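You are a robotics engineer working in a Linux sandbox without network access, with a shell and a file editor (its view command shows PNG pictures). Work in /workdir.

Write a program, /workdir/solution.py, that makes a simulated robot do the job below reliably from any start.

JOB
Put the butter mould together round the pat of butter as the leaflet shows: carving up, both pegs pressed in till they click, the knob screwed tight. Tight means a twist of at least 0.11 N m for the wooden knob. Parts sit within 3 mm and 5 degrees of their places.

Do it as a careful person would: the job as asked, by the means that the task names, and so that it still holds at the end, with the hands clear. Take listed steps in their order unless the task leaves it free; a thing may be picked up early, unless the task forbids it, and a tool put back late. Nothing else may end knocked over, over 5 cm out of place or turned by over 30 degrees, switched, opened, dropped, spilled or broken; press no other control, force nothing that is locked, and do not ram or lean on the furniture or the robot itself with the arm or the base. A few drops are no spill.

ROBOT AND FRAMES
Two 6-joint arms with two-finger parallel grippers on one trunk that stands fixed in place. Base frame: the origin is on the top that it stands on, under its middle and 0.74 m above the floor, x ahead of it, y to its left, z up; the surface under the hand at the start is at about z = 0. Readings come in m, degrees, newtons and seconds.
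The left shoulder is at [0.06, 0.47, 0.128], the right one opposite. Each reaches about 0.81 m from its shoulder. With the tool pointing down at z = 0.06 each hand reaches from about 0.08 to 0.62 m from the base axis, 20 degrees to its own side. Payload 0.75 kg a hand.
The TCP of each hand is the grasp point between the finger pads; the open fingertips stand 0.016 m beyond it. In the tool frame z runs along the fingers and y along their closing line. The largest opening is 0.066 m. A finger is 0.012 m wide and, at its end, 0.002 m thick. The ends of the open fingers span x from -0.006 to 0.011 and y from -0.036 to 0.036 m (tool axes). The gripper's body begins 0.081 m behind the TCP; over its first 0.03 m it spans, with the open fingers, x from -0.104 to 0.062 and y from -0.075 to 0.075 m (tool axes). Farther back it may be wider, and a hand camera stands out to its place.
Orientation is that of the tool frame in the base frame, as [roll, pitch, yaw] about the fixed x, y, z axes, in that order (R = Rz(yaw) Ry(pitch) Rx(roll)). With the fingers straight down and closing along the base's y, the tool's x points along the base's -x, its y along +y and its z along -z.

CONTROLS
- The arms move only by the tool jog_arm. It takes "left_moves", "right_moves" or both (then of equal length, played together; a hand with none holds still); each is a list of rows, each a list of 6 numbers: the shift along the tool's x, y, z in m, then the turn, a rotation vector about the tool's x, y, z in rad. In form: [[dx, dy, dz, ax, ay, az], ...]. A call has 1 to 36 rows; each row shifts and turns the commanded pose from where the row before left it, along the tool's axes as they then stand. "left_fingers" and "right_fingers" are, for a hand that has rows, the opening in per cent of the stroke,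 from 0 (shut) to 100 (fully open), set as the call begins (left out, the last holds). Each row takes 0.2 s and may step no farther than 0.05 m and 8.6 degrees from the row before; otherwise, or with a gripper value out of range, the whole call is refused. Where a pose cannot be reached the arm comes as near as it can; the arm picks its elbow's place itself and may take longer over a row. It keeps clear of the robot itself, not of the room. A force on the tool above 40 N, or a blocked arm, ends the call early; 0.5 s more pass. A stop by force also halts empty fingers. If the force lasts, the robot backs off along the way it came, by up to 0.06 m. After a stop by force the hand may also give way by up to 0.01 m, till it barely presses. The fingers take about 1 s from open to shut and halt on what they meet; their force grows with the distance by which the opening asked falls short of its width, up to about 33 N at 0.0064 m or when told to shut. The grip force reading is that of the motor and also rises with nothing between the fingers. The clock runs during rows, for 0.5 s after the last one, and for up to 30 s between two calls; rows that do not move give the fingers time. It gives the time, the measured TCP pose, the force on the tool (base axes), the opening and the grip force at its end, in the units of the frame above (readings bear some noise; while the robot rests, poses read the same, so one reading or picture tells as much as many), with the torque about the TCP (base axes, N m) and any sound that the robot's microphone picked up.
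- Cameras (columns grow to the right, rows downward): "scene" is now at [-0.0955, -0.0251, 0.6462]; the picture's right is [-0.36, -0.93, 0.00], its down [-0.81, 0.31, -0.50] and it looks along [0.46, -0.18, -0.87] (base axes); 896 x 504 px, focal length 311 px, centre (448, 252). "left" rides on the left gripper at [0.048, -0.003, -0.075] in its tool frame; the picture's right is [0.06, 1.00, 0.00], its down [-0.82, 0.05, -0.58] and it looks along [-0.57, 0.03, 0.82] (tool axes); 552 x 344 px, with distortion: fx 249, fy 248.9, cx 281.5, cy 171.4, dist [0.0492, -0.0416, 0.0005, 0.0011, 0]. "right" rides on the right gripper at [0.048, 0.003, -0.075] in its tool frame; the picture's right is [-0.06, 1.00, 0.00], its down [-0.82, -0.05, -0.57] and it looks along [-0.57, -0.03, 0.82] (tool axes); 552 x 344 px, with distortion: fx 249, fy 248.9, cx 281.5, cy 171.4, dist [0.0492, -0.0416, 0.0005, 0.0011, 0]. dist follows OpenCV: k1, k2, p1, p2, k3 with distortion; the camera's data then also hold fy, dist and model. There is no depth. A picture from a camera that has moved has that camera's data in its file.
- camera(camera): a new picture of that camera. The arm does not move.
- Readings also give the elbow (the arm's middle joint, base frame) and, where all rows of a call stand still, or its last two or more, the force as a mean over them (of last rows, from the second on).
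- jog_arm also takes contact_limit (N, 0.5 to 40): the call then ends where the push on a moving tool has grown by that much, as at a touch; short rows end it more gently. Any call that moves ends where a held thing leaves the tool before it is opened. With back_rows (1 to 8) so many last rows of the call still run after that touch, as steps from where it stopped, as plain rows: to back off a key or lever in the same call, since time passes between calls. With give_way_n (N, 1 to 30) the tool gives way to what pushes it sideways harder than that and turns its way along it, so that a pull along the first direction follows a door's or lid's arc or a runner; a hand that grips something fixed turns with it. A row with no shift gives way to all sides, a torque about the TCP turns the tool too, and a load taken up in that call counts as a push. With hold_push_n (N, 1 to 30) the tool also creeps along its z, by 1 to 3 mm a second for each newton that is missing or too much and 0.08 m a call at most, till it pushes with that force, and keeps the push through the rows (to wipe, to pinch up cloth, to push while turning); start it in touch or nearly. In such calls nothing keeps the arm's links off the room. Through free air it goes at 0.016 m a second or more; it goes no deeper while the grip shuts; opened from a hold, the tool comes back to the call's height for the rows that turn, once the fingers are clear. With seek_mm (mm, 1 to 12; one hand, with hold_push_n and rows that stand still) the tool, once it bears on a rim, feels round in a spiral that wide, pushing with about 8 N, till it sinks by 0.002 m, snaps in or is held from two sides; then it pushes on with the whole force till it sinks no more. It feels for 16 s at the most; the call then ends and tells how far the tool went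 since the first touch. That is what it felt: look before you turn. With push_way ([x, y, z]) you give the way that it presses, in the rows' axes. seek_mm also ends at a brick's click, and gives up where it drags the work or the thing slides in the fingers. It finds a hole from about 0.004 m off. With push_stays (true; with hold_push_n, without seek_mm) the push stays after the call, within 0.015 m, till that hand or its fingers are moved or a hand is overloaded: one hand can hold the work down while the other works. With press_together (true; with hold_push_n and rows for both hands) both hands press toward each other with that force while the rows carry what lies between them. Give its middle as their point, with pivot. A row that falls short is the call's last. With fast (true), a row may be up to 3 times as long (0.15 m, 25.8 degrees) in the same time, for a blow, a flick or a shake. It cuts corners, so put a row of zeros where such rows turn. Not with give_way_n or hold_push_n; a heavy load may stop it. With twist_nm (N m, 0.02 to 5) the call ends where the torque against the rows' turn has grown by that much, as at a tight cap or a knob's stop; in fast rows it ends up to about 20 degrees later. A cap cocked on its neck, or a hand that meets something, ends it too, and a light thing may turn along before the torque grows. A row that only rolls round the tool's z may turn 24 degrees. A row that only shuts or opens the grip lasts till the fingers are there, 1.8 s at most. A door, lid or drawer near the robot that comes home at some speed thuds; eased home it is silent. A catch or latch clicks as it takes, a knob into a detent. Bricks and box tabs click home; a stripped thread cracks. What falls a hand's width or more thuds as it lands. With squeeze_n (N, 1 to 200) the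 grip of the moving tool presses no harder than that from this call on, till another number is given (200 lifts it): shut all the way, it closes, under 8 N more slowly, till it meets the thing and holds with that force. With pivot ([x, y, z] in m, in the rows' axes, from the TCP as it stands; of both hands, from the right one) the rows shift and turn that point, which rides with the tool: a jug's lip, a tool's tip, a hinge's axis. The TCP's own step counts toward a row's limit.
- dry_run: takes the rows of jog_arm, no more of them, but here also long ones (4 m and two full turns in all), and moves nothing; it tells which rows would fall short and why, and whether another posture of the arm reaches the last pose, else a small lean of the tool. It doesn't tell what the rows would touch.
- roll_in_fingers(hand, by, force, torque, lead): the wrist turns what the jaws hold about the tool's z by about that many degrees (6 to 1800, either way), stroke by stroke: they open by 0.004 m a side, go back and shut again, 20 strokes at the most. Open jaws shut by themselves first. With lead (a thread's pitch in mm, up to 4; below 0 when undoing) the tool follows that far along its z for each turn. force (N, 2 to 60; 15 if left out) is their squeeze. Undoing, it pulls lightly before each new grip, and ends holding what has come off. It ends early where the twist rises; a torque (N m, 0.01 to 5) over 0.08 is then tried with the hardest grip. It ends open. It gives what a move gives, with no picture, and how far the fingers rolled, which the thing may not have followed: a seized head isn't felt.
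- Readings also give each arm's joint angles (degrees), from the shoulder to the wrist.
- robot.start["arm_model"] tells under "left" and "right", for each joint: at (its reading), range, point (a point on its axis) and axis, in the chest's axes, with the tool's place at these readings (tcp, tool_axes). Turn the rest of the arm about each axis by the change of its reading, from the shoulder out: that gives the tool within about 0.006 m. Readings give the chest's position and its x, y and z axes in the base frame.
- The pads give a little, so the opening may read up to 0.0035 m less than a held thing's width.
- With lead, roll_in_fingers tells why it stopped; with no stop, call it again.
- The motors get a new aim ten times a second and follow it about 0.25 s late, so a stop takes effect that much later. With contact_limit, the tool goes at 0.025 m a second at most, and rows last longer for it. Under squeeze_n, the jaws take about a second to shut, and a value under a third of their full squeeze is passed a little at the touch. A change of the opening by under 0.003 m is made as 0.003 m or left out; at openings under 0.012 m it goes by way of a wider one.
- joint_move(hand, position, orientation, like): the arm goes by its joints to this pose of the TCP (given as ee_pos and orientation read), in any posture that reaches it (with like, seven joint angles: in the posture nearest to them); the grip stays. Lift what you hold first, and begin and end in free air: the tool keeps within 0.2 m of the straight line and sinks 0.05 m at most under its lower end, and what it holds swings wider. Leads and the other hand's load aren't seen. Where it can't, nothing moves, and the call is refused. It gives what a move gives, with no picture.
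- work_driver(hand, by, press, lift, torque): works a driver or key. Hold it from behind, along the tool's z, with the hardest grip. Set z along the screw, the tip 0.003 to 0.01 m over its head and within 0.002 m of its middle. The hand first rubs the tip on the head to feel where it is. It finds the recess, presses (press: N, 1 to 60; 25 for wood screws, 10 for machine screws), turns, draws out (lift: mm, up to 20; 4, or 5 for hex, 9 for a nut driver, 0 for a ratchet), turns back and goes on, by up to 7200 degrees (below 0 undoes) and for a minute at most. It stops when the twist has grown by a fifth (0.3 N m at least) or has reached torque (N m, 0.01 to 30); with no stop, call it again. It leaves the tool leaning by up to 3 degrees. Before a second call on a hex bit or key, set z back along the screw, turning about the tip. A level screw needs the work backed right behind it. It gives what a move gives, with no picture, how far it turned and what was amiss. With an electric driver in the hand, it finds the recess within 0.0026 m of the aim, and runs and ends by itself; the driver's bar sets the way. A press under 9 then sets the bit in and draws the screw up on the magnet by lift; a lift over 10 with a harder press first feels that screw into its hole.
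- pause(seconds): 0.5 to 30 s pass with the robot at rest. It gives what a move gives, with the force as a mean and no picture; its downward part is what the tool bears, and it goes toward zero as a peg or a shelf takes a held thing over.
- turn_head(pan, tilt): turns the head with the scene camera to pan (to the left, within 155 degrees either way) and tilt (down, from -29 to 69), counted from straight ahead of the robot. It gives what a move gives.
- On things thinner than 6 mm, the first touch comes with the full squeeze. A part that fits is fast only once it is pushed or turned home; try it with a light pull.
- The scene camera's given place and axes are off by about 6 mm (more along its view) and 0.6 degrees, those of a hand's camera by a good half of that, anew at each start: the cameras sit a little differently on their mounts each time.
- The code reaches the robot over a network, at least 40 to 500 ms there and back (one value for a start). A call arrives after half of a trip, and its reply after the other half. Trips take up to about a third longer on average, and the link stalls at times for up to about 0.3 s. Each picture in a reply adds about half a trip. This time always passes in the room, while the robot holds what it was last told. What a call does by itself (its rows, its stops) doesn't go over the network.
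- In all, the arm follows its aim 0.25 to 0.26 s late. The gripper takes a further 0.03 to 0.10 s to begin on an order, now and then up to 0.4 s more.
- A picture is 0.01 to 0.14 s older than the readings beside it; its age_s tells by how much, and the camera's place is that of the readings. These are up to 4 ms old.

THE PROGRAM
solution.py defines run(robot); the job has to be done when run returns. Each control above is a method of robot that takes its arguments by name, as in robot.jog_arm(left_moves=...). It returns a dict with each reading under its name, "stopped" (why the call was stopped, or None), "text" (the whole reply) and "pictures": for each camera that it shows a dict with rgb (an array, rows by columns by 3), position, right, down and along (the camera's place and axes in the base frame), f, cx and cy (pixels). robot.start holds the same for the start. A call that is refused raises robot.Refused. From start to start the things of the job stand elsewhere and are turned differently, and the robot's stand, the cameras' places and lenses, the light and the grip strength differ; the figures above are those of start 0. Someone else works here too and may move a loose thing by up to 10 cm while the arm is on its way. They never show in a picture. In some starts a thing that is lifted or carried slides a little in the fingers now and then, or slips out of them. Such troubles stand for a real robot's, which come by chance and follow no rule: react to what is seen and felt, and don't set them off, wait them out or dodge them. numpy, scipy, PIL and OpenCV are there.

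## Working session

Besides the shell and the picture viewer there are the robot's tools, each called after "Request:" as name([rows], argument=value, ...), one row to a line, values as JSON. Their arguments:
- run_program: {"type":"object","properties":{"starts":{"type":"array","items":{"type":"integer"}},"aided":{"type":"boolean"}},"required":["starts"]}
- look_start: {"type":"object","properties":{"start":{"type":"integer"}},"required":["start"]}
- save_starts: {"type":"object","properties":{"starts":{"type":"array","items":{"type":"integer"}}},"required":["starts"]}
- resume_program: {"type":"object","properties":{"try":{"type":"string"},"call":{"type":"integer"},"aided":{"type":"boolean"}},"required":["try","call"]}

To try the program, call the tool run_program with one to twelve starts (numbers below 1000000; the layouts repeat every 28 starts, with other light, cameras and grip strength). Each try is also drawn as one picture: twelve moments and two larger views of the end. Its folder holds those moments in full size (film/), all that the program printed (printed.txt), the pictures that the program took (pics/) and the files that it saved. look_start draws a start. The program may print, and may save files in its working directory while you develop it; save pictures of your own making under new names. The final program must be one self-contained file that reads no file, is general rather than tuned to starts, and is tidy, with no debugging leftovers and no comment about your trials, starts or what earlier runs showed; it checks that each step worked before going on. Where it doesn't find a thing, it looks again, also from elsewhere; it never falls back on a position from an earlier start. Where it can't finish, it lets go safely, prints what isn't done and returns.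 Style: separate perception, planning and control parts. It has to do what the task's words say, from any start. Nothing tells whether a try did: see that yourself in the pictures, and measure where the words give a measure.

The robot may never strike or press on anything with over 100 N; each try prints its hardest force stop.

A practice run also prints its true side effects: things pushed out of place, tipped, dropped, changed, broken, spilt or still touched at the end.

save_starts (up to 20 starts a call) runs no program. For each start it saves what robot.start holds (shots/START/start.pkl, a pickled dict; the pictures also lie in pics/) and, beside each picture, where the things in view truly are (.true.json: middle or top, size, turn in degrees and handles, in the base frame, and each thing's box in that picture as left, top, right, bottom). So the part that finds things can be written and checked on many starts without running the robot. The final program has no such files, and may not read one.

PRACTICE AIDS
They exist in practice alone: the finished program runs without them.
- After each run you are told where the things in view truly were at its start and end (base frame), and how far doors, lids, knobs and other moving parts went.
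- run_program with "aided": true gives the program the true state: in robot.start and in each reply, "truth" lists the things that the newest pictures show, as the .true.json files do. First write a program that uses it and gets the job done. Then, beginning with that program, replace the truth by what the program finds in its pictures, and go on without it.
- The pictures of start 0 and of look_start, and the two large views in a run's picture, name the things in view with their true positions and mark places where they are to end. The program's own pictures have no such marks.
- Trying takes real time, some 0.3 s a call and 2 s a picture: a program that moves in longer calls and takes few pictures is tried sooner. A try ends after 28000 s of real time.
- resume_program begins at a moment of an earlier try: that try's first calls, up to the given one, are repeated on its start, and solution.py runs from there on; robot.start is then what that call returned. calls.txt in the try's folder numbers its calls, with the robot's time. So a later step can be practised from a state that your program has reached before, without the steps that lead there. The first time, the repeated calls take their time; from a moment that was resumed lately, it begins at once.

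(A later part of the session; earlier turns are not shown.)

```bash
cd /workdir; cat src/f_planning.py
```

```text
# ======================================================================
# Planning
# ======================================================================

# Ways to grip: a point on the surface, the way in, the closing line, the width, how deep the
# fingertips go, how far the grip may shift along the edge and in what steps, and the largest lean.
GRIPS = {
    "block": [((0, 0, 0), -Z, Y, 59, 7, 36, 12, 50)],
    "butter": [((0, 0, 0), -Z, Y, 54, 21, 16, 8, 60)],
    "side": [((0, 0, 0), -Z, Y, 12, 9.5, 36, 18, 60)],
    "end": [((0, 0, 0), -Z, X, 8, 10.5, 22, 11, 60)],
    "yoke": [((0, 0, 0), -Z, X, 16, 11, 30, 15, 60)]
    + [((8 * face, 0, -7), -face * X, Z, 14, 12, 28, 14, 40) for face in (1, -1)]
    + [((8 * face, 48 * leg, -27), -face * X, Y, 10, 12, 0, 1, 30) for face in (1, -1) for leg in (1, -1)],
    "peg": [((0, 0, 0), -Z, Y, 18, 14, 0, 1, 60)],
    "plate": [((0, 0, 0), -Z, Y, 58, 6.5, 36, 12, 50)],
    "knob": [((0, 0, 0), -Z, Y, 32, 15, 0, 1, 60)],
}

# The boxes by which a part that has come to lie awkwardly may be gripped from any side.
BODIES = {**{kind: SHAPES[kind].bounds for kind in ("block", "butter", "end", "plate")},
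          "side": box(-90, 90, -6, 6, -62, 0), "yoke": box(-8, 8, -53, 53, -14, 0),
          "peg": box(-4, 4, -4, 4, -85, -15), "knob": box(-16, 16, -16, 16, -24, 0)}


class Mouth:
    """An opening without a lead-in, which a part enters corner first.

    The part comes leaning, so that one corner is lowest. That corner dips into the opening well inside
    its rim, slides against the walls and stays there while the part sinks and comes upright.
    """

    def __init__(self, height, depth, corner, lean, inset, beyond, sides=(1, -1)):
        self.height, self.depth, self.corner = height * MM, depth * MM, np.array(corner) * MM
        self.lean, self.inset, self.beyond = np.array(lean) * DEG, np.array(inset) * MM, np.array(beyond) * MM
        self.choices = list(itertools.product((1, -1) if lean[1] else [1], sides if lean[0] else [1]))

    def pose(self, signs, depth, lean=1, pressed=-1):
        """The part's pose in its seat's frame, with the chosen corner so far below the rim.

        `pressed` is -1 with the corner at its inset from the walls, and 1 with the corner aimed beyond them.
        """
        corner = self.corner * [*signs, 1]
        rotation = turn(self.lean * [-signs[1], signs[0], signs[0] * signs[1]] * lean)
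        aside = pressed * (self.beyond if pressed > 0 else self.inset)
        return frame(rotation, corner + np.r_[aside * signs, self.height - depth] - rotation @ corner)

    def way_in(self, signs, dip):
        """The poses that catch the dipped corner at the walls, and those that then take the part down."""
        caught = min(dip + 3 * MM, 0.7 * self.depth)
        return ([self.pose(signs, dip, 1, 1), self.pose(signs, caught, 0.8, 0.85)],
                [self.pose(signs, (caught + self.depth) / 2, 0.3, 0.5), self.pose(signs, self.depth, 0, 0)])

    def deepest(self, grip):
        """How deep the part can go before it is seated, or before fingers that hold it so meet the rim."""
        tips = carry(inverse(grip), np.array([FINGER_TIP, FINGER_HEEL]))
        return min(self.height, tips[:, 2].min() - self.corner[2]) if self.corner.all() else self.height

    def sunk(self, signs, pose):
        """How far below the rim the corner is, with the part at this pose in its seat's frame."""
        return self.height + self.corner[2] - carry(pose, self.corner[None] * [*signs, 1])[0, 2]


# The openings on each part's way into its seat: the height over the seat at which the part meets the rim, how
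# deep it then goes, its corner, its lean, the corner's inset from the walls and how far beyond them it is aimed.
MOUTHS = {
    "block": [Mouth(4, 5.5, (49.5, 29.5, -12), (4, 2.5, 0), (3, 3), (2.5, 2.5))],
    "butter": [],
    "side": [Mouth(10, 9.5, (30, 4, -72), (18, 3, 1), (3, 3), (3, 3), sides=[-1])],
    "end": [Mouth(62, 14, (4, 34.5, -62), (4, 18, -1.3), (2.5, 2.2), (2.5, 1.5))],
    "yoke": [Mouth(20, 7, (0, 43, -34), (9, 0, 0), (0, -3), (0, -3)),
             Mouth(8, 9.5, (8, 0, -14), (0, 10, 0), (2.5, 0), (2.5, 0))],
    "peg": [],
    "plate": [Mouth(14, 5, (49, 29, -12), (4, 2.5, 0), (2.5, 2.5), (1.5, 1.5))],
    "knob": [],
}

# How far above its seat a part is clear of the mould, and how much higher it waits.
ENTRY = {"butter": 0, "peg": 81 * MM, "knob": 6 * MM, **{kind: ways[0].height for kind, ways in MOUTHS.items() if ways}}
HOVER = 16 * MM

# How far a part rises out of its rack, and how far above its seat it is let go.
RISE = {"end": 0.03, "peg": 0.05}
LET_GO = {"end": 2.5 * MM, "plate": 9 * MM, "peg": 4.5 * MM}

# How far a seated part's upper corners may be seen off their places, where that is not as for the boards.
SEATED = {"block": (3, 3, 2.5), "butter": (2.5, 2.5, 4.5), "peg": (4, 4, 4), "plate": (5, 5, 10),
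          "knob": (5, 5, 5.5)}

# How far the hand turns either way from the middle of a screwing stroke, in degrees.
SWEEP = 140

RELAY_COST, HANDOVER_COST, FAILURE_COST = 8, 12, 2

# How far a hand's camera looks aside from the fingers' line to see just past their tips.
SIGHT = 21 * DEG


class Grasp:
    """The tool's pose in a part's frame, the part's width between the fingers and how wide they come.

    `caution` is the share of its usual room that the hand must have; by `skew` it comes turned about its pads.
    """

    def __init__(self, tool, width, gap=14 * MM, cost=0.0, caution=1.0, skew=(0, 0, 0)):
        self.tool, self.width, self.cost, self.caution = tool, width, cost, caution
        self.skew = frame(turn(skew), PADS - turn(skew) @ PADS)
        self.opening = min(FULL_OPENING, width + gap)
        self.release = min(FULL_OPENING, width + 6 * MM)


class Route:
    """The (arm, grasp) pairs that hold a part in turn, to its seat or to a stop on the table."""

    def __init__(self, cost=np.inf, part=None, seat=None, holds=(), stop=None):
        self.cost, self.part, self.seat, self.holds, self.stop = cost, part, seat, holds, stop

    def __lt__(self, other):
        return self.cost < other.cost


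def first(items):
    return items[0]


def grasp_by(kind, grip, shift, lean, side, price=0, share=1, gap=14, caution=1, skew=(0, 0, 0)):
    """A grasp by one of the ways to grip; `share` is the share of the usual depth that the fingertips go."""
    point, way, closing, width, depth, _, step, _ = grip
    z = turn(closing * lean) @ way
    rotation = np.array([np.cross(side * closing, z), side * closing, z]).T
    deep = share * depth - 3 * abs(np.sin(lean))
    tip = point + np.cross(closing, way) * shift + way * deep + (z - way * np.cos(lean)) * min(5, deep / 2)
    tool = frame(rotation, tip * MM - rotation @ (FINGER_END * [kind != "knob", 1, 1]))
    price += (lean / (35 * DEG)) ** 2 + (shift / (1.1 * step)) ** 2 + (kind == "yoke") * abs(point[1]) / 12
    return Grasp(tool, width * MM, gap * MM, price, caution, skew)


@functools.lru_cache(None)
def grasps_of(kind):
    """The usual grasps of a kind of part, the best first."""
    found = [grasp_by(kind, grip, shift, lean, side) for grip in GRIPS[kind] for shift in span(*grip[5:7])
             for lean in span(grip[7], 10) * DEG for side in (1, -1)]
    return sorted(found, key=lambda grasp: grasp.cost)


def grips_round(bounds):
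    """The ways to grip a box from every side."""
    middle, size = bounds.mean(0) / MM, np.ptp(bounds, axis=0) / MM
    for (way, closing, along), sign in itertools.product(itertools.permutations(range(3)), (1, -1)):
        if size[closing] * MM < FULL_OPENING - 3 * MM:
            reach = np.clip(size[along] / 2 - 10, 0, 56)
            yield (middle - sign * EYE[way] * size[way] / 2, sign * EYE[way], EYE[closing], size[closing],
                   min(size[way] - 2, 14), reach, reach / 2 + 1, 55)


@functools.lru_cache(None)
def odd_grasps_of(kind):
    """A random choice of grasps for awkward places: from any side, shallow, narrow, skewed or close to other things."""
    chance, found = np.random.default_rng(0), []
    for grips, price in ((GRIPS[kind], 1), (list(grips_round(BODIES[kind])), 2)):
        for k in range(2500):
            grip = grips[k % len(grips)]
            shift, lean, twist, roll = chance.uniform(-1, 1, 4) * [grip[5], grip[7], 8, 6]
            shallow, narrow, bold, skewed = chance.random(4) * (chance.random(4) < 0.6)
            cost = price + 4 * shallow ** 2 + 2 * narrow + 7 * bold + skewed ** 2 * (twist ** 2 + roll ** 2) / 16
            found.append(grasp_by(kind, grip, shift, lean * DEG, chance.choice((1, -1)), cost, 1 - 0.45 * shallow,
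                                  14 - 7 * narrow, 1 - bold, skewed * np.array([roll, 0, twist]) * DEG))
    return grasps_of(kind) + found


def clearance(points, room, things, far=0.03):
    """The least room that the points have to spare from the things."""
    least = far
    for shape, pose in things:
        local = (points - pose[:3, 3]) @ pose[:3, :3]
        near = ((local > shape.bounds[0] - far) & (local < shape.bounds[1] + far)).all(1)
        if near.any():
            least = min(least, (box_distance(local[near], shape.boxes) - room[near]).min())
    return least


def hand_clearance(tool, opening, things, far=0.03, caution=1.0):
    _, points, room = hand_model(round(opening, 3))
    return clearance(carry(tool, points), caution * room, things, far)


def arm_at(arm, tool, opening):
    """The hand and the forearm as things that are in the way."""
    elbow, wrist, _ = arm.kinematics.chain(arm.kinematics.solve(tool))
    along = unit(elbow - wrist)
    across = unit(np.cross(along, Z))
    return [hand_at(tool, opening), (FOREARM, frame(np.array([along, across, np.cross(along, across)]).T, wrist))]


def backed(tool, distance):
    return shifted(tool, -tool[:3, 2] * distance)


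def at_pole(arm, tool):
    """Whether the wrist, with the tool at this pose, is close to the camera's pole or beyond it."""
    x, y, _ = tool[:3, 3] - tool[:3, 2] * Kinematics.HAND
    return x < 0.1 and y * np.sign(arm.kinematics.shoulder[1]) < 0.1


def rest_of(arm):
    """The pose in which an arm is out of the other's way and out of the scene's picture."""
    return frame(np.diag([-1.0, 1, -1]), [0.3, arm.kinematics.shoulder[1], 0.27])


def strain(arm, tool):
    """A cost for the arm's posture at this pose: high when stretched or twisted, infinite out of reach."""
    true = arm.kinematics.solve(tool)
    q = arm.calibration.read_angles(true)
    if not (arm.kinematics.within_limits(q) and true[2] > Kinematics.LOW[2]) or at_pole(arm, tool):
        return np.inf
    shoulder, elbow, forearm, wrist, roll = q[1:] / DEG
    beyond = [(shoulder - 60) / 4, (60 - elbow) / 25, (46 - elbow) / 6, (35 - wrist) / 15, (wrist - 112) / 4]
    return (np.maximum(beyond, 0) ** 2).sum() + (forearm / 70) ** 2 + (roll / 200) ** 2


def steady(shape, lying):
    """Whether the shape does not topple when it lies so."""
    size = np.abs(lying) @ np.ptp(shape.bounds, axis=0)
    return size[2] < 1.5 * size[:2].min()


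def crowding(room):
    return np.inf if room < 0.5 * MM else (2 * MM / room) ** 1.5


def aimed(arm, target, tilt, lean, spin, distance):
    """A tool pose whose camera looks at the target past the fingertips; angles from the arm's own line."""
    toward = target - arm.kinematics.shoulder
    rotation = (turn(Z * np.arctan2(toward[1], toward[0])) @ turn(-Y * tilt * DEG) @ turn(X * lean * DEG)
                @ np.diag([-1.0, 1, -1]) @ turn(Z * spin * DEG))
    return looking(arm, rotation, target, distance)


def looking(arm, rotation, target, distance):
    sight = arm.calibration.mount[:3, 3] + distance * turn(-Y * SIGHT) @ Z
    return frame(rotation, target - rotation @ sight)


def travel(q, other):
    """About how far the hand moves between two postures."""
    return np.abs(q - other) @ [0.6, 0.6, 0.5, 0.25, 0.25, 0.12]


def postures_between(q, other):
    return list(np.linspace(q, other, int(travel(q, other) / 0.015) + 2)[1:-1])


def detour(start, end, free):
    """Postures round what blocks the straight way, from random trees that grow at both ends; None if there are none."""
    chance, trees = np.random.default_rng(0), ([[start]], [[end]])

    def linked(q, other):
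        return all(map(free, postures_between(q, other)))

    for k in range(600):
        grown, other = trees[k % 2], trees[1 - k % 2]
        aim = start + (end - start) * chance.random() + chance.normal(size=6) * [15, 15, 20, 30, 25, 40] * DEG
        branch = min(grown, key=lambda b: travel(b[-1], aim))
        q = branch[-1] + (aim - branch[-1]) * min(1, 0.15 / travel(branch[-1], aim))
        if free(q) and linked(branch[-1], q):
            grown.append(branch + [q])
            across = min(other, key=lambda b: travel(b[-1], q))
            if linked(q, across[-1]):
                corners, path = (grown[-1] + across[::-1])[::1 - 2 * (k % 2)], [start]
                while len(corners) > 1:
                    skip = next(n for n in range(len(corners) - 1, 0, -1) if n == 1 or linked(corners[0], corners[n]))
                    path += postures_between(corners[0], corners[skip]) + [corners[skip]]
                    corners = corners[skip:]
                return path
    return None


def doubt(information, arms):
    """How unsure a fit with this information leaves the points at the ends of the arms, above all in height."""
    covariance = np.linalg.inv(information + weights(spread([2, 2, 4], 2)))
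    return np.sqrt(np.mean([np.diag(lever(arm) @ covariance @ lever(arm).T)[:3] @ [1, 1, 3] for arm in arms]))


class Planner:
    """Chooses arms, grasps and paths."""

    def __init__(self, world, arms):
        self.world, self.arms = world, arms
        self.unseen = []

    def other(self, arm):
        return self.arms[arm is self.arms[0]]

    def obstacles(self, *but):
        return self.world.things(*but) + [TABLE, STANDS] + self.unseen

    def beside(self, arm):
        """The other arm and what it holds."""
        other = self.other(arm)
        held = [(other.part.shape, other.tool @ other.grip)] if other.part else []
        return arm_at(other, other.tool, other.opening) + held

    # ---- paths

    def load(self, arm, opening=None):
        """Points of the hand and of what it holds, in the tool's frame, with the room they need."""
        _, points, room = hand_model(round(arm.opening if opening is None else opening, 3))
        if arm.part is None:
            return points, room
        held = carry(arm.grip, arm.part.shape.skin)
        return np.r_[points, held], np.r_[room, np.zeros(len(held))]

    def raised(self, arm, q, height, points):
        """Postures from q upward till all the points are above the height."""
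        path = [q]
        while len(path) < 30:
            tool = arm.kinematics.forward(path[-1])
            if carry(tool, points)[:, 2].min() >= height:
                break
            step = arm.kinematics.solve(shifted(tool, Z * 0.015))
< truncated lines 323-339 >
        for margin in (0.02, 0.008):
            for height in (0, 0.09, 0.12, 0.15, 0.19, 0.24, 0.3):
                up, down = self.raised(arm, start, height, points), self.raised(arm, end, height, points)
                path = up + postures_between(up[-1], down[-1]) + down[::-1]
                if all(map(free, path)):
                    return path
            path = detour(start, end, lambda q: arm.kinematics.within_limits(q) and free(q))
            if path:
                return path
        return None

    def view(self, arm, target, like=None, distance=0.2):
        """A pose from which the arm's camera sees the target, turned as `like` if that can be."""
        poses = [aimed(arm, target, tilt, 0, spin, distance) for tilt in (0, 15, 30, 45)
                 for spin in range(-150, 151, 50)]
        if like is not None:
            poses.append(looking(arm, like[:3, :3], target, distance))
        things = self.obstacles()
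        costs = [0.3 * strain(arm, pose) + (0 if like is None else 2 * apart(pose, like)[1]) for pose in poses]
        for k in np.argsort(costs):
            if np.isfinite(costs[k]) and hand_clearance(poses[k], FULL_OPENING, things) > 0.015:
                return poses[k]
        if distance > 0.3:
            raise Trouble(f"the {arm.name} arm cannot look there")
        return self.view(arm, target, like, distance + 0.04)

    def lookouts(self, target):
        """Some arms and poses from which their cameras see the target from different sides."""
        things, options = self.obstacles(), []
        for arm, tilt, lean, spin in itertools.product(self.arms, (-10, 5, 20, 35, 50), (0, 25, -25), span(100, 50)):
            for distance in (0.25, 0.29):
                view = aimed(arm, target, tilt, lean, spin, distance)
                eye = (view @ arm.calibration.mount)[:3, 3] - target
                if eye[2] > 0.14 and strain(arm, view) < 5 and hand_clearance(view, FULL_OPENING, things) > 0.02:
                    options.append((eye, arm, view))
                    break
        chosen = sorted(options, key=lambda option: -unit(option[0])[2])[:1]
        while 0 < len(chosen) < 5:
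            chosen.append(max(options, key=lambda one: min(np.linalg.norm(one[0] - other[0]) for other in chosen)))
        return sorted([option[1:] for option in chosen], key=lambda option: option[0].name)

    def watch(self, holder, tools):
        """A pose from which the free arm's camera best measures the held part on the mould, at the first tool pose."""
        arm, base, shape = self.other(holder), self.world.base, holder.part.shape
        pose, (mould, members) = tools[0] @ holder.grip, self.world.mould()
        feet = carry(pose, box_points(shape.bounds, 1)[::2])
        target = 0.3 * carry(pose, shape.bounds.mean(0)[None])[0] + 0.4 * feet.mean(0) + 0.3 * base.pose[:3, 3]
        holding = [thing for tool in tools + [shifted(tools[0], Z * 0.03)]
                   for thing in arm_at(holder, tool, holder.opening)] + [(shape, pose)]
        obstacles, camera, options = self.obstacles(), copy.copy(arm.picture), []
        toward = target - arm.kinematics.shoulder
        for swing, slant, spin in itertools.product(span(60, 30), (35, 50, 65), span(180, 60)[1:]):
            rotation = (turn(Z * (np.arctan2(toward[1], toward[0]) + swing * DEG)) @ turn(-Y * slant * DEG)
                        @ np.diag([-1.0, 1, -1]) @ turn(Z * spin * DEG) @ turn(Y * SIGHT))
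            for distance in (0.2, 0.24, 0.29):
                view = looking(arm, rotation, target, distance)
                cost = strain(arm, view)
                if (cost < 6 and hand_clearance(view, FULL_OPENING, holding) > 0.025
                        and hand_clearance(view, FULL_OPENING, obstacles) > 0.015):
                    options.append((cost, view))
                    break
        rated, hidden = [], self.world.things(*members) + [hand_at(tools[0], holder.opening)]
        for cost, view in sorted(options, key=first)[:40]:
            camera.pose = view @ arm.calibration.mount
            unsure = [doubt(telling(camera, *thing, hidden + [other]), feet - thing[1][:3, 3])
                      for thing, other in itertools.permutations([(shape, pose), (mould, base.pose)])]
            rated.append((np.hypot(*unsure) * (1 + cost / 20), view))
        dbg("watch", len(options), min([np.inf] + [score for score, _ in rated]) / MM)
        for _, view in sorted(rated, key=first)[:6]:
            if self.path(arm, view):
                return view
        raise Trouble(f"the {arm.name} arm cannot watch")

    # ---- grasps

    def lift_of(self, part, pose):
        """How far the part must rise from this pose to be clear of what is round it."""
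        points, things = carry(pose, part.shape.skin), self.obstacles(part)
        return next((lift for lift in np.arange(0.015, 0.11, 0.005)
                     if clearance(points + Z * lift, 0 * points[:, 0], things) > 0.008), 0.11)

    def pick(self, arm, part, grasp, pose=None):
        """The cost of taking the part so, where it is or at the given pose, and the tool's pose for it."""
        pose = part.pose if pose is None else pose
        things, options = self.obstacles(part) + [(part.shape, pose)], []
        for alike in ALIKE[part.kind] if part.shape.profile is not None else ROUND[:1]:
            tool = pose @ alike @ grasp.tool @ grasp.skew
            if tool[2, 2] < -0.4 and abs(tool[2, 1]) < (0.75 if part.shape.profile is None else 0.35):
                lifted = strain(arm, shifted(tool, Z * RISE.get(part.kind, 0.02)))
                options.append((max(strain(arm, tool), strain(arm, backed(tool, 0.035))) + 0.3 * lifted, tool))
        best = (np.inf, None)
        for cost, tool in sorted(options, key=first):
            if cost < best[0]:
                cost += crowding(min(hand_clearance(backed(tool, back), grasp.opening, things, caution=grasp.caution)
                                     for back in (0, 0.015, 0.035)))
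                best = min(best, (cost, tool), key=first)
        return best

    def corners(self, arm, tool, place, mouth):
        """The corners with which a part, held with the tool so, can enter the mouth, with their costs; best first."""
        seat, options = self.world.base.pose @ place, []
        for signs in mouth.choices:
            pose = seat @ mouth.pose(signs, 0) @ tool
            cost = strain(arm, pose) + 0.5 * strain(arm, shifted(pose, Z * HOVER)) + 3 * (1 + pose[2, 2])
            options.append((cost, signs))
        return sorted(options)

    def put(self, arm, part, grasp, seat):
        """The cost of seating the part with this grasp, and the part's pose in the base's frame then."""
        options = []
        for alike in ALIKE[part.kind]:
            tool = self.world.base.pose @ seat @ alike @ grasp.tool
            if tool[2, 2] < (-0.99 if part.kind == "knob" else -0.55) and np.isfinite(strain(arm, tool)):
                entries = [self.corners(arm, grasp.tool, seat @ alike, mouth)[0][0] for mouth in MOUTHS[part.kind]]
                entry = max(entries or [strain(arm, shifted(tool, Z * (ENTRY[part.kind] + HOVER)))])
                options.append((strain(arm, tool) + 0.5 * entry, tool, seat @ alike))
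        best, things = (np.inf, None), self.obstacles(part)
        for cost, tool, place in sorted(options, key=first):
            if cost < best[0]:
                tool = shifted(tool, Z * LET_GO.get(part.kind, 0))
                cost += min(crowding(hand_clearance(tool, grasp.release, things) + MM), 100)
                best = min(best, (cost, place), key=first)
        return best

    def meeting(self, giver, given, taker, taken):
        """Where a part can pass from one grasp to the other: the cost and the part's pose."""
        way_a, way_b, best = given.tool[:3, 2], taken.tool[:3, 2], (np.inf, None)
        if not -0.45 < way_a @ way_b < 0.6 or apart(given.tool, taken.tool)[0] < 0.035:
            return best
        room = hand_clearance(taken.tool, taken.opening, [hand_at(given.tool, given.opening)])
        if room < 0.008:
            return best
        across, down = unit(way_b - way_a), unit(way_a + way_b)
        local = np.array([np.cross(across, -down), across, -down]).T
        facing = turn(Z * np.pi * (taker.name == "left"))
        middle = (given.tool[:3, 3] + taken.tool[:3, 3]) / 2
        for x, tip, swing in itertools.product((0.22, 0.3), (0, 20, -20), (0, 20)):
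            rotation = turn(-Y * swing * DEG) @ turn(X * tip * DEG) @ facing @ local.T
            pose = frame(rotation, np.array([x, 0, 0.22]) - rotation @ middle)
            cost = strain(giver, pose @ given.tool) + strain(taker, pose @ taken.tool) + 0.03 / room
            best = min(best, (cost, pose), key=first)
        return best

    def free_spots(self, part, lying=EYE):
        """Poses on level ground with room round them, in reach of both arms; the best first."""
        things = self.world.things(part)[1:] + [STANDS, (Solid(SHAPES["board"].boxes[1:]), self.world.board)]
        found, round_part = [], part.shape.profile is not None and lying is EYE
        for x, y, yaw in itertools.product(span(0.18, 0.02) + 0.32, span(0.3, 0.02),
                                           [0] if round_part else range(0, 180 if lying is EYE else 360, 30)):
            pose = laid(part.shape, lying, yaw * DEG, [x, y, 0])
            corners = carry(pose, box_points(part.shape.bounds + [[-0.008], [0.008]], 0.03))
            ground = ground_height(corners, self.world.board)
            if np.ptp(ground) == 0:
                room = clearance(corners + Z * ground[0], 0 * ground, things, 0.04)
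                if room > 0.012:
                    found.append((np.hypot(x - 0.1, 1.5 * y) - 5 * room, shifted(pose, Z * ground[0])))
        return [pose for _, pose in sorted(found, key=first)]

    # ---- routes

    def starts(self, part, pose=None, grasps=grasps_of):
        """The ways to take the part, as cost, arm and grasp; the best first."""
        if part.holder is not None and pose is None:
            return [(0, part.holder, part.holder.grasp())]
        options = [(self.pick(arm, part, grasp, pose)[0] + grasp.cost + FAILURE_COST * part.failures(arm, grasp),
                    arm, grasp) for arm in self.arms for grasp in grasps(part.kind)]
        return sorted([option for option in options if np.isfinite(option[0])], key=first)[:200]

    def blocked(self, part, seat):
        """Whether another loose part is in the way of this one at the seat."""
        others = [(other.shape, other.pose) for other in self.world.of_kind(part.kind)
                  if other is not part and other.seat is None and other.pose is not None]
        points = carry(self.world.base.pose @ seat, part.shape.skin)
        return clearance(np.r_[points, points + Z * 0.03], np.zeros(2 * len(points)), others) < 6 * MM

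    def direct(self, part, starts, seat):
        best = Route()
        for cost, arm, grasp in starts:
            if cost < best.cost:
                best = min(best, Route(cost + self.put(arm, part, grasp, seat)[0], part, seat, [(arm, grasp)]))
        return best

    def by_table(self, part, starts, seat):
        """One hand puts the part down upright, to be taken again."""
        best, stops = Route(), [] if part.kind in RACKED else self.free_spots(part)
        for stop in stops[:6] + stops[6::len(stops) // 12 + 1]:
            for alike in ALIKE[part.kind] if part.shape.profile is None else ROUND[:1]:
                cost, hold = min([(cost + self.pick(arm, part, grasp, stop @ alike)[0], (arm, grasp))
                                  for cost, arm, grasp in starts[:12]], key=first)
                if cost + RELAY_COST < best.cost:
                    onward = self.direct(part, self.starts(part, stop @ alike), seat)
                    best = min(best, Route(cost + RELAY_COST + onward.cost, part, seat, [hold], stop @ alike))
            if best.cost < RELAY_COST + 6:
                break
        return best

    def by_hands(self, part, starts, seat):
        """The part goes from hand to hand, and back if need be."""
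        ends = [(self.put(arm, part, g, seat)[0] + g.cost, arm, g) for arm in self.arms for g in grasps_of(part.kind)]
        pairs = [(a[0] + b[0], a[1:], b[1:]) for a in starts for b in ends if np.isfinite(b[0])]
        best = Route()
        for cost, one, last in sorted(pairs, key=first):
            if one[0] is not last[0] and cost + HANDOVER_COST < best.cost:
                best = min(best, Route(cost + HANDOVER_COST + self.meeting(*one, *last)[0], part, seat, [one, last]))
        for cost, one, last in sorted(pairs, key=first)[:400:8]:
            worth_it = one[0] is last[0] and cost + 2 * HANDOVER_COST < best.cost
            for grasp in grasps_of(part.kind)[::3] if worth_it else ():
                middle = self.other(one[0]), grasp
                more = self.meeting(*one, *middle)[0]
                if np.isfinite(more):
                    more += self.meeting(*middle, *last)[0] + 2 * HANDOVER_COST
                    best = min(best, Route(cost + more, part, seat, [one, middle, last]))
        return best

    def by_turning_over(self, part, starts):
        """One hand lays the part on free ground, on another face if it can, from where the way on may be easier."""
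        faces = [lying for lying in (ON_X_FACE, ON_X_FACE.T, ON_Y_FACE, ON_Y_FACE.T) if steady(part.shape, lying)
                 and (part.propped or part.holder or lying[2] @ part.pose[2, :3] < 0.9)]
        best = Route()
        for lying, price in [(lying, 0) for lying in faces] + [(part.pose[:3, :3], 50)]:
            for stop in self.free_spots(part, lying)[:400:10] if starts and price < best.cost else ():
                for cost, arm, grasp in starts:
                    if cost + price < best.cost:
                        cost += price + self.pick(arm, part, grasp, stop)[0]
                        best = min(best, Route(cost, part, None, [(arm, grasp)], stop))
        return best

    def route(self, parts, seats):
        """The cheapest way of one of the parts into one of the seats; its cost is infinite if there is none."""
        best = Route()
        for grasps in (grasps_of, odd_grasps_of):
            starts = [self.starts(part, grasps=grasps) for part in parts]
            for way, price in ((self.direct, 0), (self.by_table, RELAY_COST), (self.by_hands, HANDOVER_COST)):
                for (part, options), seat in itertools.product(zip(parts, starts), seats):
                    if options and options[0][0] + price + 3 * (price > 0) < best.cost and not self.blocked(part, seat):
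                        best = min(best, way(part, options, seat))
            if best.cost < 25:
                return best
        for part, options in zip(parts, starts) if not np.isfinite(best.cost) else ():
            best = min(best, self.by_turning_over(part, options))
        return best
```

```bash
cd /workdir; sed -n 1,330p src/c_perception.py
```

```text
# ======================================================================
# Perception
# ======================================================================

# How many pixels a whole edge may be seen off its true place.
EDGE_BIAS = 0.35


class Picture:
    """A camera's picture together with the camera's pose."""

    def __init__(self, data):
        self.rgb = np.asarray(data["rgb"])
        self.focal = np.array([data["f"], data.get("fy") or data["f"]])
        self.centre = np.array([data["cx"], data["cy"]])
        self.distortion = np.zeros(5) if data.get("dist") is None else np.array(data["dist"], float)
        left, _, right = np.linalg.svd(np.array([data["right"], data["down"], data["along"]]).T)
        self.pose = frame(left @ right, data["position"])
        self.light = cv2.GaussianBlur((self.rgb.astype(np.float32) / 255) ** 2.2, (0, 0), 0.6)
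        self.clear = np.zeros(self.rgb.shape[:2], np.uint8)
        self.clear[3:-3, 3:-3] = 1
        self.fields = {}
        self.redness = np.log((self.light[..., 0] + 0.002) / (self.light[..., 2] + 0.002))
        self.warm = self.new = None

    def pixels(self, points):
        local = (points - self.pose[:3, 3]) @ self.pose[:3, :3]
        depth = np.maximum(local[..., 2], MM)
        x, y = local[..., 0] / depth, local[..., 1] / depth
        r2 = np.minimum(x * x + y * y, 2.2)
        k1, k2, p1, p2, k3 = self.distortion
        gain = 1 + r2 * (k1 + r2 * (k2 + r2 * k3))
        return np.stack([x * gain + 2 * p1 * x * y + p2 * (r2 + 2 * x * x),
                         y * gain + p1 * (r2 + 2 * y * y) + 2 * p2 * x * y], -1) * self.focal + self.centre

    @staticmethod
    def sample(image, pixels, how=cv2.INTER_LINEAR):
        flat = np.clip(pixels, -9, 9999).reshape(-1, 1, 2).astype(np.float32)
        rows = [cv2.remap(image, flat[k:k + 32000], None, how) for k in range(0, len(flat), 32000)]
        values = np.concatenate(rows) if rows else np.zeros((0,) + image.shape[2:])
        return values.reshape(pixels.shape[:-1] + image.shape[2:])

    def shows(self, pixels):
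        return self.sample(self.clear, pixels, cv2.INTER_NEAREST) > 0

    def in_sight(self, points, others):
        """Which of the points are in the picture, with none of the other things before them."""
        keep = self.shows(self.pixels(points))
        for other, pose in others:
            back = inverse(pose)
            keep[keep] = ~behind(carry(back, points[keep]), carry(back, self.pose[None, :3, 3])[0], other.boxes)
        return keep

    def board_redness(self, board, others):
        points = carry(board, np.array(list(itertools.product(span(0.14, 0.01), span(0.4, 0.01), [MM]))))
        return np.percentile(self.sample(self.redness, self.pixels(points[self.in_sight(points, others)])), 35)

    def mark_warm(self, board_redness):
        """Marks what has the colour of wood or butter, unlike racks, work board and arms; glare may be either."""
        self.warm = np.clip((self.redness - board_redness - 0.6) / 0.3, 0.5 * (self.rgb.min(2) > 225), 1)
        self.warm = self.warm.astype(np.float32)

    def mark_new(self, things):
        """Marks what has a part's colour where only the work board, the first of the things, should show."""
        bare = self.silhouette(TILES, things[0][1])
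        for shape, pose in things[2:]:
            bare &= 1 - cv2.dilate(self.silhouette(shape, pose), np.ones((9, 9), np.uint8))
        self.new = bare * np.maximum(2 * self.warm - 1, 0)

    def align(self, things):
        """Sets the camera's pose right by the work board, the first of the things."""
        (shape, pose), eye = things[0], self.pose[:3, 3]
        at_eye = lever(eye - pose[:3, 3])
        warm, self.warm = self.warm, None
        fit = fit_edges(self, shape, pose, at_eye.T @ weights(spread(3, 0.6)) @ at_eye, things[1:], (6, 4, 3, 2, 1.5))
        self.warm = warm
        dbg("align", fit.quality, fit.count, difference(pose @ inverse(fit.pose) @ self.pose, self.pose) / spread(1, 1))
        if fit.quality > 0.5:
            self.pose = pose @ inverse(fit.pose) @ self.pose

    def mask_edges(self, things):
        """Leaves out the edges of the known things."""
        known = np.zeros_like(self.clear)
        for k, (shape, pose) in enumerate(things):
            if isinstance(shape, Shape):
                points, tangents, _ = edges_in_sight(self, shape, pose, things[:k] + things[k + 1:])
                strokes = self.pixels(carry(pose, points[:, None] + tangents[:, None] * [[-2 * MM], [2 * MM]]))
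                cv2.polylines(known, strokes.round().astype(np.int32), False, 1, 4)
        self.clear &= 1 - known
        self.fields = {}

    def warmth(self, shape, poses, others):
        """For each pose, the share of the shape's face that has a part's colour."""
        core = thinned([shape.core], 60)[0]
        core = core[self.in_sight(carry(poses[len(poses) // 2], core), others)]
        if self.warm is None or len(core) < 6:
            return np.ones(len(poses))
        pixels = self.pixels(carry(poses, core))
        shown = self.shows(pixels)
        return (self.sample(self.warm, pixels) * shown).sum(1) / np.maximum(shown.sum(1), 1)

    def mask_fingers(self, tool, opening):
        share = np.linspace(0, 1, 8)[:, None]
        outer = FINGER_TIP + (FINGER_OUTER - FINGER_TIP) * share
        inner = FINGER_HEEL + (FINGER_INNER - FINGER_HEEL) * 1.15 * share
        rim = np.r_[inner[::-1], outer, FINGER_OUTER + Y * 0.07 * share]
        hidden = np.zeros_like(self.clear)
        for side in (1, -1):
            polygon = self.pixels(carry(tool, on_finger(rim, side, opening)))
            polygon = np.r_[polygon, [[polygon[-1, 0], 2 * len(hidden)]]]
            cv2.fillPoly(hidden, [polygon.round().astype(np.int32)], 1)
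        self.clear &= 1 - cv2.dilate(hidden, np.ones((7, 7), np.uint8))

    def edge_field(self, blur):
        """Each pixel's edge direction as a doubled angle, shorter where the edge is faint."""
        if blur not in self.fields:
            smooth = cv2.GaussianBlur(self.rgb.astype(np.float32), (0, 0), blur)
            gx, gy = cv2.Sobel(smooth, cv2.CV_32F, 1, 0) / 8, cv2.Sobel(smooth, cv2.CV_32F, 0, 1) / 8
            xx, xy, yy = (gx * gx).sum(2), (gx * gy).sum(2), (gy * gy).sum(2)
            field = np.dstack([xx - yy, 2 * xy]) / (xx + yy + 30 / blur ** 2)[..., None]
            self.fields[blur] = cv2.GaussianBlur(field * self.clear[..., None], (0, 0), 0.6 * blur)
        return self.fields[blur]

    def find_edges(self, pixels, normals, reach):
        """How far along its normal each pixel's edge lies, and how sure that is (0 to 1)."""
        offsets = span(reach + 1, 0.5)
        along = normals[:, None, None, ::-1] * [-1, 1] * np.array([-1.2, 0, 1.2])[:, None]
        line = pixels[:, None] + offsets[:, None] * normals[:, None]
        light = np.maximum(self.sample(self.light, line[:, :, None] + along, cv2.INTER_CUBIC).mean(2), 0)
        slope = np.linalg.norm(light[:, 2:] - light[:, :-2], axis=2)
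        shade = 255 * light ** (1 / 2.2)
        contrast = np.linalg.norm(shade[:, 3:-1] - shade[:, 1:-3], axis=2)
        before, middle, after = slope[:, :-2], slope[:, 1:-1], slope[:, 2:]
        contrast *= (middle >= before) & (middle > after) & self.shows(line[:, 2:-2])
        offsets = offsets[2:-2]
        best = np.arange(len(pixels)), np.argmax(np.sqrt(contrast) * np.exp(-(offsets / reach) ** 2), 1)
        curve = np.minimum(before[best] - 2 * middle[best] + after[best], -1e-9)
        fine = 0.5 * np.clip(0.5 * (before[best] - after[best]) / curve, -1, 1)
        return offsets[best[1]] + fine, np.clip((contrast[best] - 3) / 8, 0, 1)

    def silhouette(self, shape, pose):
        covered = np.zeros_like(self.clear)
        for bounds in shape.boxes:
            corners = self.pixels(carry(pose, box_points(bounds, 1))).clip(-2000, 3000)
            cv2.fillConvexPoly(covered, cv2.convexHull(corners.round().astype(np.int32)), 1)
        return covered

    def projected_edges(self, pose, points, tangents):
        """Pixels and unit normals of edge points; poses may come in a stack."""
        pixels = self.pixels(carry(pose, points))
        along = unit(self.pixels(carry(pose, points + 0.1 * MM * tangents)) - pixels)
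        return pixels, along[..., ::-1] * [-1, 1]


def edges_in_sight(picture, shape, pose, others=(), gap=0.0):
    """The shape's edge points, tangents and edge numbers that the picture should show.

    With `gap`, marks and edges that run closer to each other than so many pixels are left out.
    """
    eye = picture.pose[:3, 3]
    points, tangents, edge = shape.outline(carry(inverse(pose), eye[None])[0])
    placed = carry(pose, points)
    pixels, normals = picture.projected_edges(pose, points, tangents)
    keep = picture.in_sight(placed, others) & (np.abs((unit(placed - eye) * (tangents @ pose[:3, :3].T)).sum(1)) < 0.97)
    points, tangents, edge, pixels, normals = (a[keep] for a in (points, tangents, edge, pixels, normals))
    keep = (edge >= 0) | (gap == 0)
    if gap and len(points):
        a, b = cKDTree(pixels).query_pairs(gap + 3, output_type="ndarray").T
        across = np.abs(((pixels[a] - pixels[b]) * normals[a]).sum(1))
        close = (edge[a] != edge[b]) & (np.abs((normals[a] * normals[b]).sum(1)) > 0.9)
        close &= (across < gap) & (across > 0.3)
        keep[a[close]] = keep[b[close]] = False
    return points[keep], tangents[keep], edge[keep]


def thinned(arrays, most):
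    pick = np.linspace(0, len(arrays[0]) - 1, min(most, len(arrays[0]))).astype(int)
    return [array[pick] for array in arrays]


def edge_agreement(picture, edges, poses, blur):
    """For each pose, how well the picture's edges run along the given ones (-1 to 1)."""
    scores = []
    for first in range(0, len(poses), 1000):
        pixels, normals = picture.projected_edges(poses[first:first + 1000], *edges[:2])
        field = picture.sample(picture.edge_field(blur), pixels)
        nx, ny = normals[..., 0], normals[..., 1]
        scores.append((field[..., 0] * (nx * nx - ny * ny) + 2 * field[..., 1] * nx * ny).mean(1))
    return np.concatenate(scores)


def pose_grid(pose, shifts, turns=((0, 0, 0),)):
    """The pose under every combination of the shifts (three lists) and the turns."""
    shifts = np.array(list(itertools.product(*shifts)))
    poses = np.tile(pose, (len(turns), len(shifts), 1, 1))
    poses[..., :3, :3] = (turn(np.array(turns, float)) @ pose[:3, :3])[:, None]
    poses[..., :3, 3] += shifts
    return poses.reshape(-1, 4, 4)


class Fit:
    """A pose that fits a picture, the share of its edges found there, and what they tell of the pose."""

    def __init__(self, pose, quality=0.0, count=0, information=np.zeros((6, 6))):
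        self.pose, self.quality, self.count, self.information = pose, quality, count, information


def edge_slopes(picture, pose, points, normals):
    """The pixels of edge points, and how they move along their normals as the pose is nudged."""
    trials = np.array([pose] + [nudged(pose, 1e-6 * step) for step in np.eye(6)])
    pixels = picture.pixels(carry(trials, points))
    return pixels[0], ((pixels[1:] - pixels[0]) * normals).sum(-1).T / 1e-6


def weighed(slope, weight, edge):
    """The slopes times their weights, given that each edge as a whole may be seen a little off its place."""
    members = (edge == np.unique(edge)[:, None]) * weight
    shared = members @ slope / (members.sum(1) + EDGE_BIAS ** -2)[:, None]
    return slope * weight[:, None] - members.T @ shared


def telling(picture, shape, pose, others):
    """The information that a fit to this view would give."""
    points, tangents, edge = edges_in_sight(picture, shape, pose, others, gap=3)
    if len(points) < 12:
        return np.zeros((6, 6))
    slope = edge_slopes(picture, pose, points, picture.projected_edges(pose, points, tangents)[1])[1]
    return slope.T @ weighed(slope, np.ones(len(edge)), edge)


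def weights(sigma, axes=EYE):
    """The information in standard deviations along and about the given axes."""
    whiten = np.kron(np.eye(2), axes.T) / sigma[:, None]
    return whiten.T @ whiten


def fit_edges(picture, shape, pose, prior, others=(), reaches=(5, 3, 2, 1.5)):
    """Moves the pose till the shape's edges lie on the picture's; `prior` is the information that holds it back."""
    expected = pose
    for reach in reaches:
        points, tangents, edge = edges_in_sight(picture, shape, pose, others, gap=2.2 if reach <= 3 else 0)
        if len(points) < 12:
            return Fit(pose)
        pixels, normals = picture.projected_edges(pose, points, tangents)
        offset, sure = picture.find_edges(pixels, normals, reach)
        targets = pixels + normals * offset[:, None]
        for _ in range(4):
            pixels, slope = edge_slopes(picture, pose, points, normals)
            miss = ((pixels - targets) * normals).sum(1)
            pull = weighed(slope, sure / (1 + (miss / (0.2 * reach)) ** 2) / (0.4 * reach) ** 2, edge).T
            change = np.linalg.solve(pull @ slope + prior, pull @ miss + prior @ difference(pose, expected))
            pose = nudged(pose, -change)
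    say = np.sqrt((slope * np.linalg.solve(slope.T @ slope + prior, slope.T).T).sum(1))
    quality = np.average(sure * np.exp(-0.5 * (miss / 0.6) ** 2), weights=say)
    return Fit(pose, quality * min(1, 0.3 + picture.warmth(shape, pose[None], others)[0]), len(points), pull @ slope)


def best_fit(picture, shape, poses, prior, others=(), blur=1.5, tries=3):
    """Fits the shape, beginning from the most promising of the poses."""
    edges = thinned(edges_in_sight(picture, shape, poses[len(poses) // 2], others), 160)
    best = Fit(poses[len(poses) // 2])
    if len(edges[0]) < 12:
        return best
    scores = edge_agreement(picture, edges, poses, blur) + 0.5 * picture.warmth(shape, poses, others)
    probes = picture.pixels(carry(poses, thinned(edges, 5)[0]))
    for _ in range(tries):
        top = np.argmax(scores)
        fit = fit_edges(picture, shape, poses[top], prior, others)
        best = max(best, fit, key=lambda f: f.quality * min(1, 1.3 * f.count / len(edges[0])))
        scores[np.linalg.norm(probes - probes[top], axis=-1).mean(1) < 3 * blur] = -1
        if best.quality > 0.92 or scores.max() < 0:
            break
    return best


def grip_prior(tool, pose, sigma):
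    """The information on a held part's pose, from standard deviations at the pads and along the tool's axes."""
    at_pads = lever(carry(tool, PADS[None])[0] - pose[:3, 3])
    return at_pads.T @ weights(sigma, tool[:3, :3]) @ at_pads


def fit_held(picture, shape, tool, grip, slack, others):
    """Fits a part that may have slid by `slack` between the fingers, and swung about their closing line."""
    prior, pads, fits = grip_prior(tool, tool @ grip, spread([4, 2, 4], [1, 5, 1])), frame(position=PADS), []
    for reach in [3 * MM, slack][:1 + (slack > 3 * MM)]:
        step = max(reach / 6, MM)
        shifts = pose_grid(np.eye(4), [span(reach, step), span(2 * MM, 2 * MM), span(reach, step)],
                           np.outer(span(reach / MM * 1.5 * DEG, step / MM * DEG), Y))
        fits.append(best_fit(picture, shape, tool @ pads @ shifts @ inverse(pads) @ grip, prior, others,
                             max(1.2, step / MM), 4))
        if fits[0].quality > 0.85:
            break
    return max(fits, key=lambda fit: fit.quality)


def fuse(poses, priors, views):
    """The poses of some things that best suit their priors and their fits in the pictures of several cameras.

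    A view holds a fit for each thing, and how far its camera's pose may be off, as seen at the first thing.
    """
    blocks = np.eye(6 * (len(poses) + len(views))).reshape(-1, 6, 6 * (len(poses) + len(views)))
    rows = [(block, np.zeros(6), prior) for block, prior in zip(blocks, priors + [weights(s) for _, s in views])]
    steady = len(rows)
    for (fits, _), camera in zip(views, blocks[len(poses):]):
        for fit, pose, block in zip(fits, poses, blocks):
            if fit.quality > 0.5:
                rows.append((block + lever(pose[:3, 3] - poses[0][:3, 3]) @ camera, difference(fit.pose, pose),
                             fit.information))
    trust = np.ones(len(rows))
    for _ in range(8):
        change = np.linalg.solve(sum(t * a.T @ w @ a for t, (a, _, w) in zip(trust, rows)),
                                 sum(t * a.T @ w @ b for t, (a, b, w) in zip(trust, rows)))
        trust[steady:] = [1 / (1 + (a @ change - b) @ w @ (a @ change - b) / 30) for a, b, w in rows[steady:]]
    dbg("fuse", trust[steady:], blocks[-1] @ change / spread(1, 1))
    return [nudged(pose, block @ change) for pose, block in zip(poses, blocks)]


def ground_height(points, board):
    local = carry(inverse(board), points)
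    return BOARD_TOP * np.all(np.abs(local[..., :2]) < SHAPES["board"].bounds[1, :2], -1)


def laid(shape, lying, yaw, spot):
    """The level pose of a shape that lies in a given way with its middle over a spot."""
    corners = box_points(shape.bounds, 1) @ lying.T
    return frame(turn(Z * yaw), spot) @ frame(lying, -np.r_[corners.mean(0)[:2], corners[:, 2].min()])


def resting(shape, pose, board):
```

```bash
cd /workdir; grep -nE "MISHAP|SEATED|ROUTE|fits|sunk" runs/058_start148/dbg.txt | sed -n 30,100p; cat dev/load.py
```

```text
236:211 fits 0.72/78 0.87/104 0.81/403 0.83/377
241:214 fits 0.62/79 0.84/104 0.80/402 0.85/351
250:221 fits 0.66/55 0.84/104 0.81/402 0.90/334
255:221 sunk 5.17 of 5.0
256:224 fits 0.97/29 0.81/103 0.80/399 0.87/272
261:224 sunk 9.17 of 9.5
262:229 fits 0.85/68 0.82/152 0.81/397 0.84/360
265:229 SEATED side [ 0.59 -0.67 -0.59  0.32 -0.   -0.13] [0.6  0.88 0.63]
274:236 ROUTE end 0.62 right -1.00 False
288:255 fits 0.69/634 0.89/61 0.81/569 0.86/172
293:258 fits 0.70/544 0.72/67 0.79/523 0.92/173
302:265 fits 0.53/457 0.87/66 0.59/442 0.92/172
307:265 sunk 2.81 of 5.0
308:268 fits 0.44/280 0.87/62 0.67/396 0.88/166
313:268 sunk 12.19 of 14.0
314:274 fits 0.40/309 0.79/161 0.42/426 0.82/116
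317:274 SEATED end [-3.18  2.96 -1.03 -3.76  1.54 -0.65] [3.55 3.08 3.4 ]
319:278 fits 0.32/703 0.58/171 0.35/507 0.43/108
320:278 MISHAP the end does not sit in its place
327:287 ROUTE end 0.68 right -1.00 False
342:308 fits 0.41/343 0.82/62 0.36/912 0.94/148
347:311 fits 0.38/336 0.86/71 0.37/791 0.91/186
348:311 MISHAP the mould is not to be seen where it should be
355:322 ROUTE end 0.6 right -1.00 False
359:329 fits 0.42/413 0.88/62 0.38/855 0.92/171
364:332 fits 0.34/316 0.74/63 0.40/846 0.92/192
365:332 MISHAP the mould is not to be seen where it should be
372:343 ROUTE end 0.63 right -1.00 False
376:350 fits 0.31/398 0.84/61 0.39/741 0.92/186
377:350 MISHAP the mould is not to be seen where it should be
386:371 fits 0.31/788 0.87/75 0.00/0 0.00/0
388:375 fits 0.33/801 0.86/75 0.00/0 0.00/0
389:375 MISHAP the butter does not sit in its place
422:401 ROUTE end 2.54 right -0.98 False
435:419 fits 0.63/600 0.92/59 0.80/716 0.92/198
440:422 fits 0.70/516 0.88/56 0.84/646 0.95/193
448:428 fits 0.41/435 0.90/56 0.56/543 0.92/190
453:428 sunk 4.14 of 5.0
454:431 fits 0.63/332 0.95/51 0.74/538 0.88/175
459:431 sunk 13.77 of 14.0
460:437 fits 0.68/214 0.98/76 0.64/617 0.71/83
463:437 SEATED end [-0.75  3.55 -0.84  0.12 -0.08  0.08] [0.8  3.55 0.92]
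465:441 fits 0.69/814 0.83/81 0.79/622 0.83/83
468:441 SEATED end [-0.06  0.96 -0.18  0.28  0.63 -0.06] [0.1  0.97 0.39]
477:447 ROUTE end 26.1 right 0.00 left -0.87 False
480:450 MISHAP the end cannot be gripped as planned
486:456 ROUTE end 28.83 left 0.00 right -0.77 False
512:493 fits 0.70/361 0.79/67 0.71/962 0.82/181
517:496 fits 0.69/370 0.83/67 0.72/922 0.84/197
525:502 fits 0.71/369 0.75/91 0.72/878 0.87/188
530:502 sunk 4.99 of 5.0
531:505 fits 0.74/430 0.92/115 0.75/889 0.81/184
536:505 sunk 14.29 of 14.0
537:511 fits 0.62/394 0.83/93 0.77/927 0.89/165
540:511 SEATED end [-0.42 -1.74 -0.18 -0.18  0.73  0.07] [0.46 1.74 0.34]
549:517 ROUTE yoke 2.12 right -0.98 False
564:537 fits 0.91/202 0.68/85 0.75/887 0.68/169
569:540 fits 0.81/184 0.69/84 0.73/891 0.69/199
576:545 fits 0.90/149 0.77/84 0.73/864 0.81/164
581:545 sunk 4.48 of 4.9
582:548 fits 0.77/159 0.66/84 0.74/812 0.81/169
587:548 sunk 7.0 of 7.0
588:551 fits 0.67/181 0.70/85 0.73/840 0.75/195
595:556 fits 0.78/160 0.61/84 0.73/789 0.75/156
600:556 sunk 4.83 of 5.0
601:559 fits 0.81/149 0.71/84 0.70/811 0.90/108
606:559 sunk 7.52 of 8.0
607:564 fits 0.82/311 0.78/105 0.71/825 0.93/169
610:564 SEATED yoke [-0.16  0.69 -0.03 -0.05  0.37  0.18] [0.33 0.71 0.13]
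618:570 ROUTE yoke 2.72 right -0.98 False
633:590 fits 0.84/282 0.76/85 0.73/914 0.77/216
import glob as _g, pickle, sys, time, os
sys.path.insert(0,"/workdir/dev")
for _f in sorted(_g.glob('/workdir/src/[a-z]_*.py')): exec(compile(open(_f).read(),_f,'exec'))
def dbg(*a): print("   ",*[round(float(x),2) if isinstance(x,(float,np.floating)) else x for x in a])
np.set_printoptions(precision=2,suppress=True,linewidth=190)
KIND={'butter mould base':'base','carved print block':'block','butter pat':'butter','grooved side board':'side','end board':'end','clamp yoke':'yoke','press plate':'plate','locking peg':'peg','wooden knob':'knob','work board':'board'}
def overlay(p,items,sc=2,crop=None,gamma=1):
    im=cv2.resize((255*(p.rgb/255.)**gamma).astype(np.uint8),None,fx=sc,fy=sc,interpolation=cv2.INTER_CUBIC)
    for k,(sh,T) in enumerate(items):
        P,D,_=edges_in_sight(p,sh,T,[it for j,it in enumerate(items) if j!=k])
        for u in (p.pixels(carry(T,P))+.5)*sc-.5: cv2.circle(im,(int(round(u[0])),int(round(u[1]))),1 if sc>2 else 0,(0,255,255),-1)
    return im if crop is None else im[int(crop[1]*sc):int(crop[3]*sc),int(crop[0]*sc):int(crop[2]*sc)]
def sheet(ims,fn='/tmp/a.png',cols=2,rot=False):
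    h=max(i.shape[0] for i in ims);w=max(i.shape[1] for i in ims); W=np.zeros((h*((len(ims)+cols-1)//cols),w*cols,3),np.uint8)
    for k,i in enumerate(ims): W[k//cols*h:k//cols*h+i.shape[0],k%cols*w:k%cols*w+i.shape[1]]=i[::-1,::-1] if rot else i
    cv2.imwrite(fn,W[...,::-1])
def scatter(x,y,c=None,size=(300,240),title=''):
    im=np.full((size[1],size[0],3),255,np.uint8); x=np.asarray(x,float); y=np.asarray(y,float)
    fx=lambda v:int(30+(v-x.min())/(np.ptp(x)+1e-9)*(size[0]-40)); fy=lambda v:int(size[1]-20-(v-y.min())/(np.ptp(y)+1e-9)*(size[1]-35))
    cv2.line(im,(fx(0),0),(fx(0),size[1]),(200,200,200)); cv2.line(im,(0,fy(0)),(size[0],fy(0)),(200,200,200))
    pal=[(0,0,0),(255,0,0),(0,0,255),(0,160,0),(255,160,0),(200,0,200)]
    for k in range(len(x)): cv2.circle(im,(fx(x[k]),fy(y[k])),2,pal[int(c[k])%6] if c is not None else pal[0],-1)
    for t,p in ((f'{y.max():.2f} {title}',(0,12)),(f'{y.min():.2f}',(0,size[1]-18)),(f'{x.min():.2f}',(25,size[1]-4)),(f'{x.max():.2f}',(size[0]-45,size[1]-4))): cv2.putText(im,t,p,0,0.4,(0,0,0))
    return im
def jac(k,q):
    T=k.forward(q); return np.array([difference(k.forward(q+1e-6*e),T)/1e-6 for e in np.eye(6)]).T
def shots(run,which=None):
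    import harness
    st,L=harness.read_log(sorted(_g.glob(f'/workdir/runs/{run}*'))[0]); out={}
    for n,name,kw,r,snap in L:
        if name!='camera' or (which and n not in which): continue
        harness.unpacked(r)
        job=harness.restore(snap); cam=kw['camera']; p=Picture(r['pictures'][cam]); a=None
        if cam!='scene':
            a=job.arms[cam=='right']; a.read=p.pose@inverse(a.calibration.read_mount); p.pose=a.tool@a.calibration.mount; p.mask_fingers(a.tool,a.opening); a.calibration.board_redness is None or p.mark_warm(a.calibration.board_redness)
        out[n]=(p,a,job)
    return out
S=spread(1,1)
```

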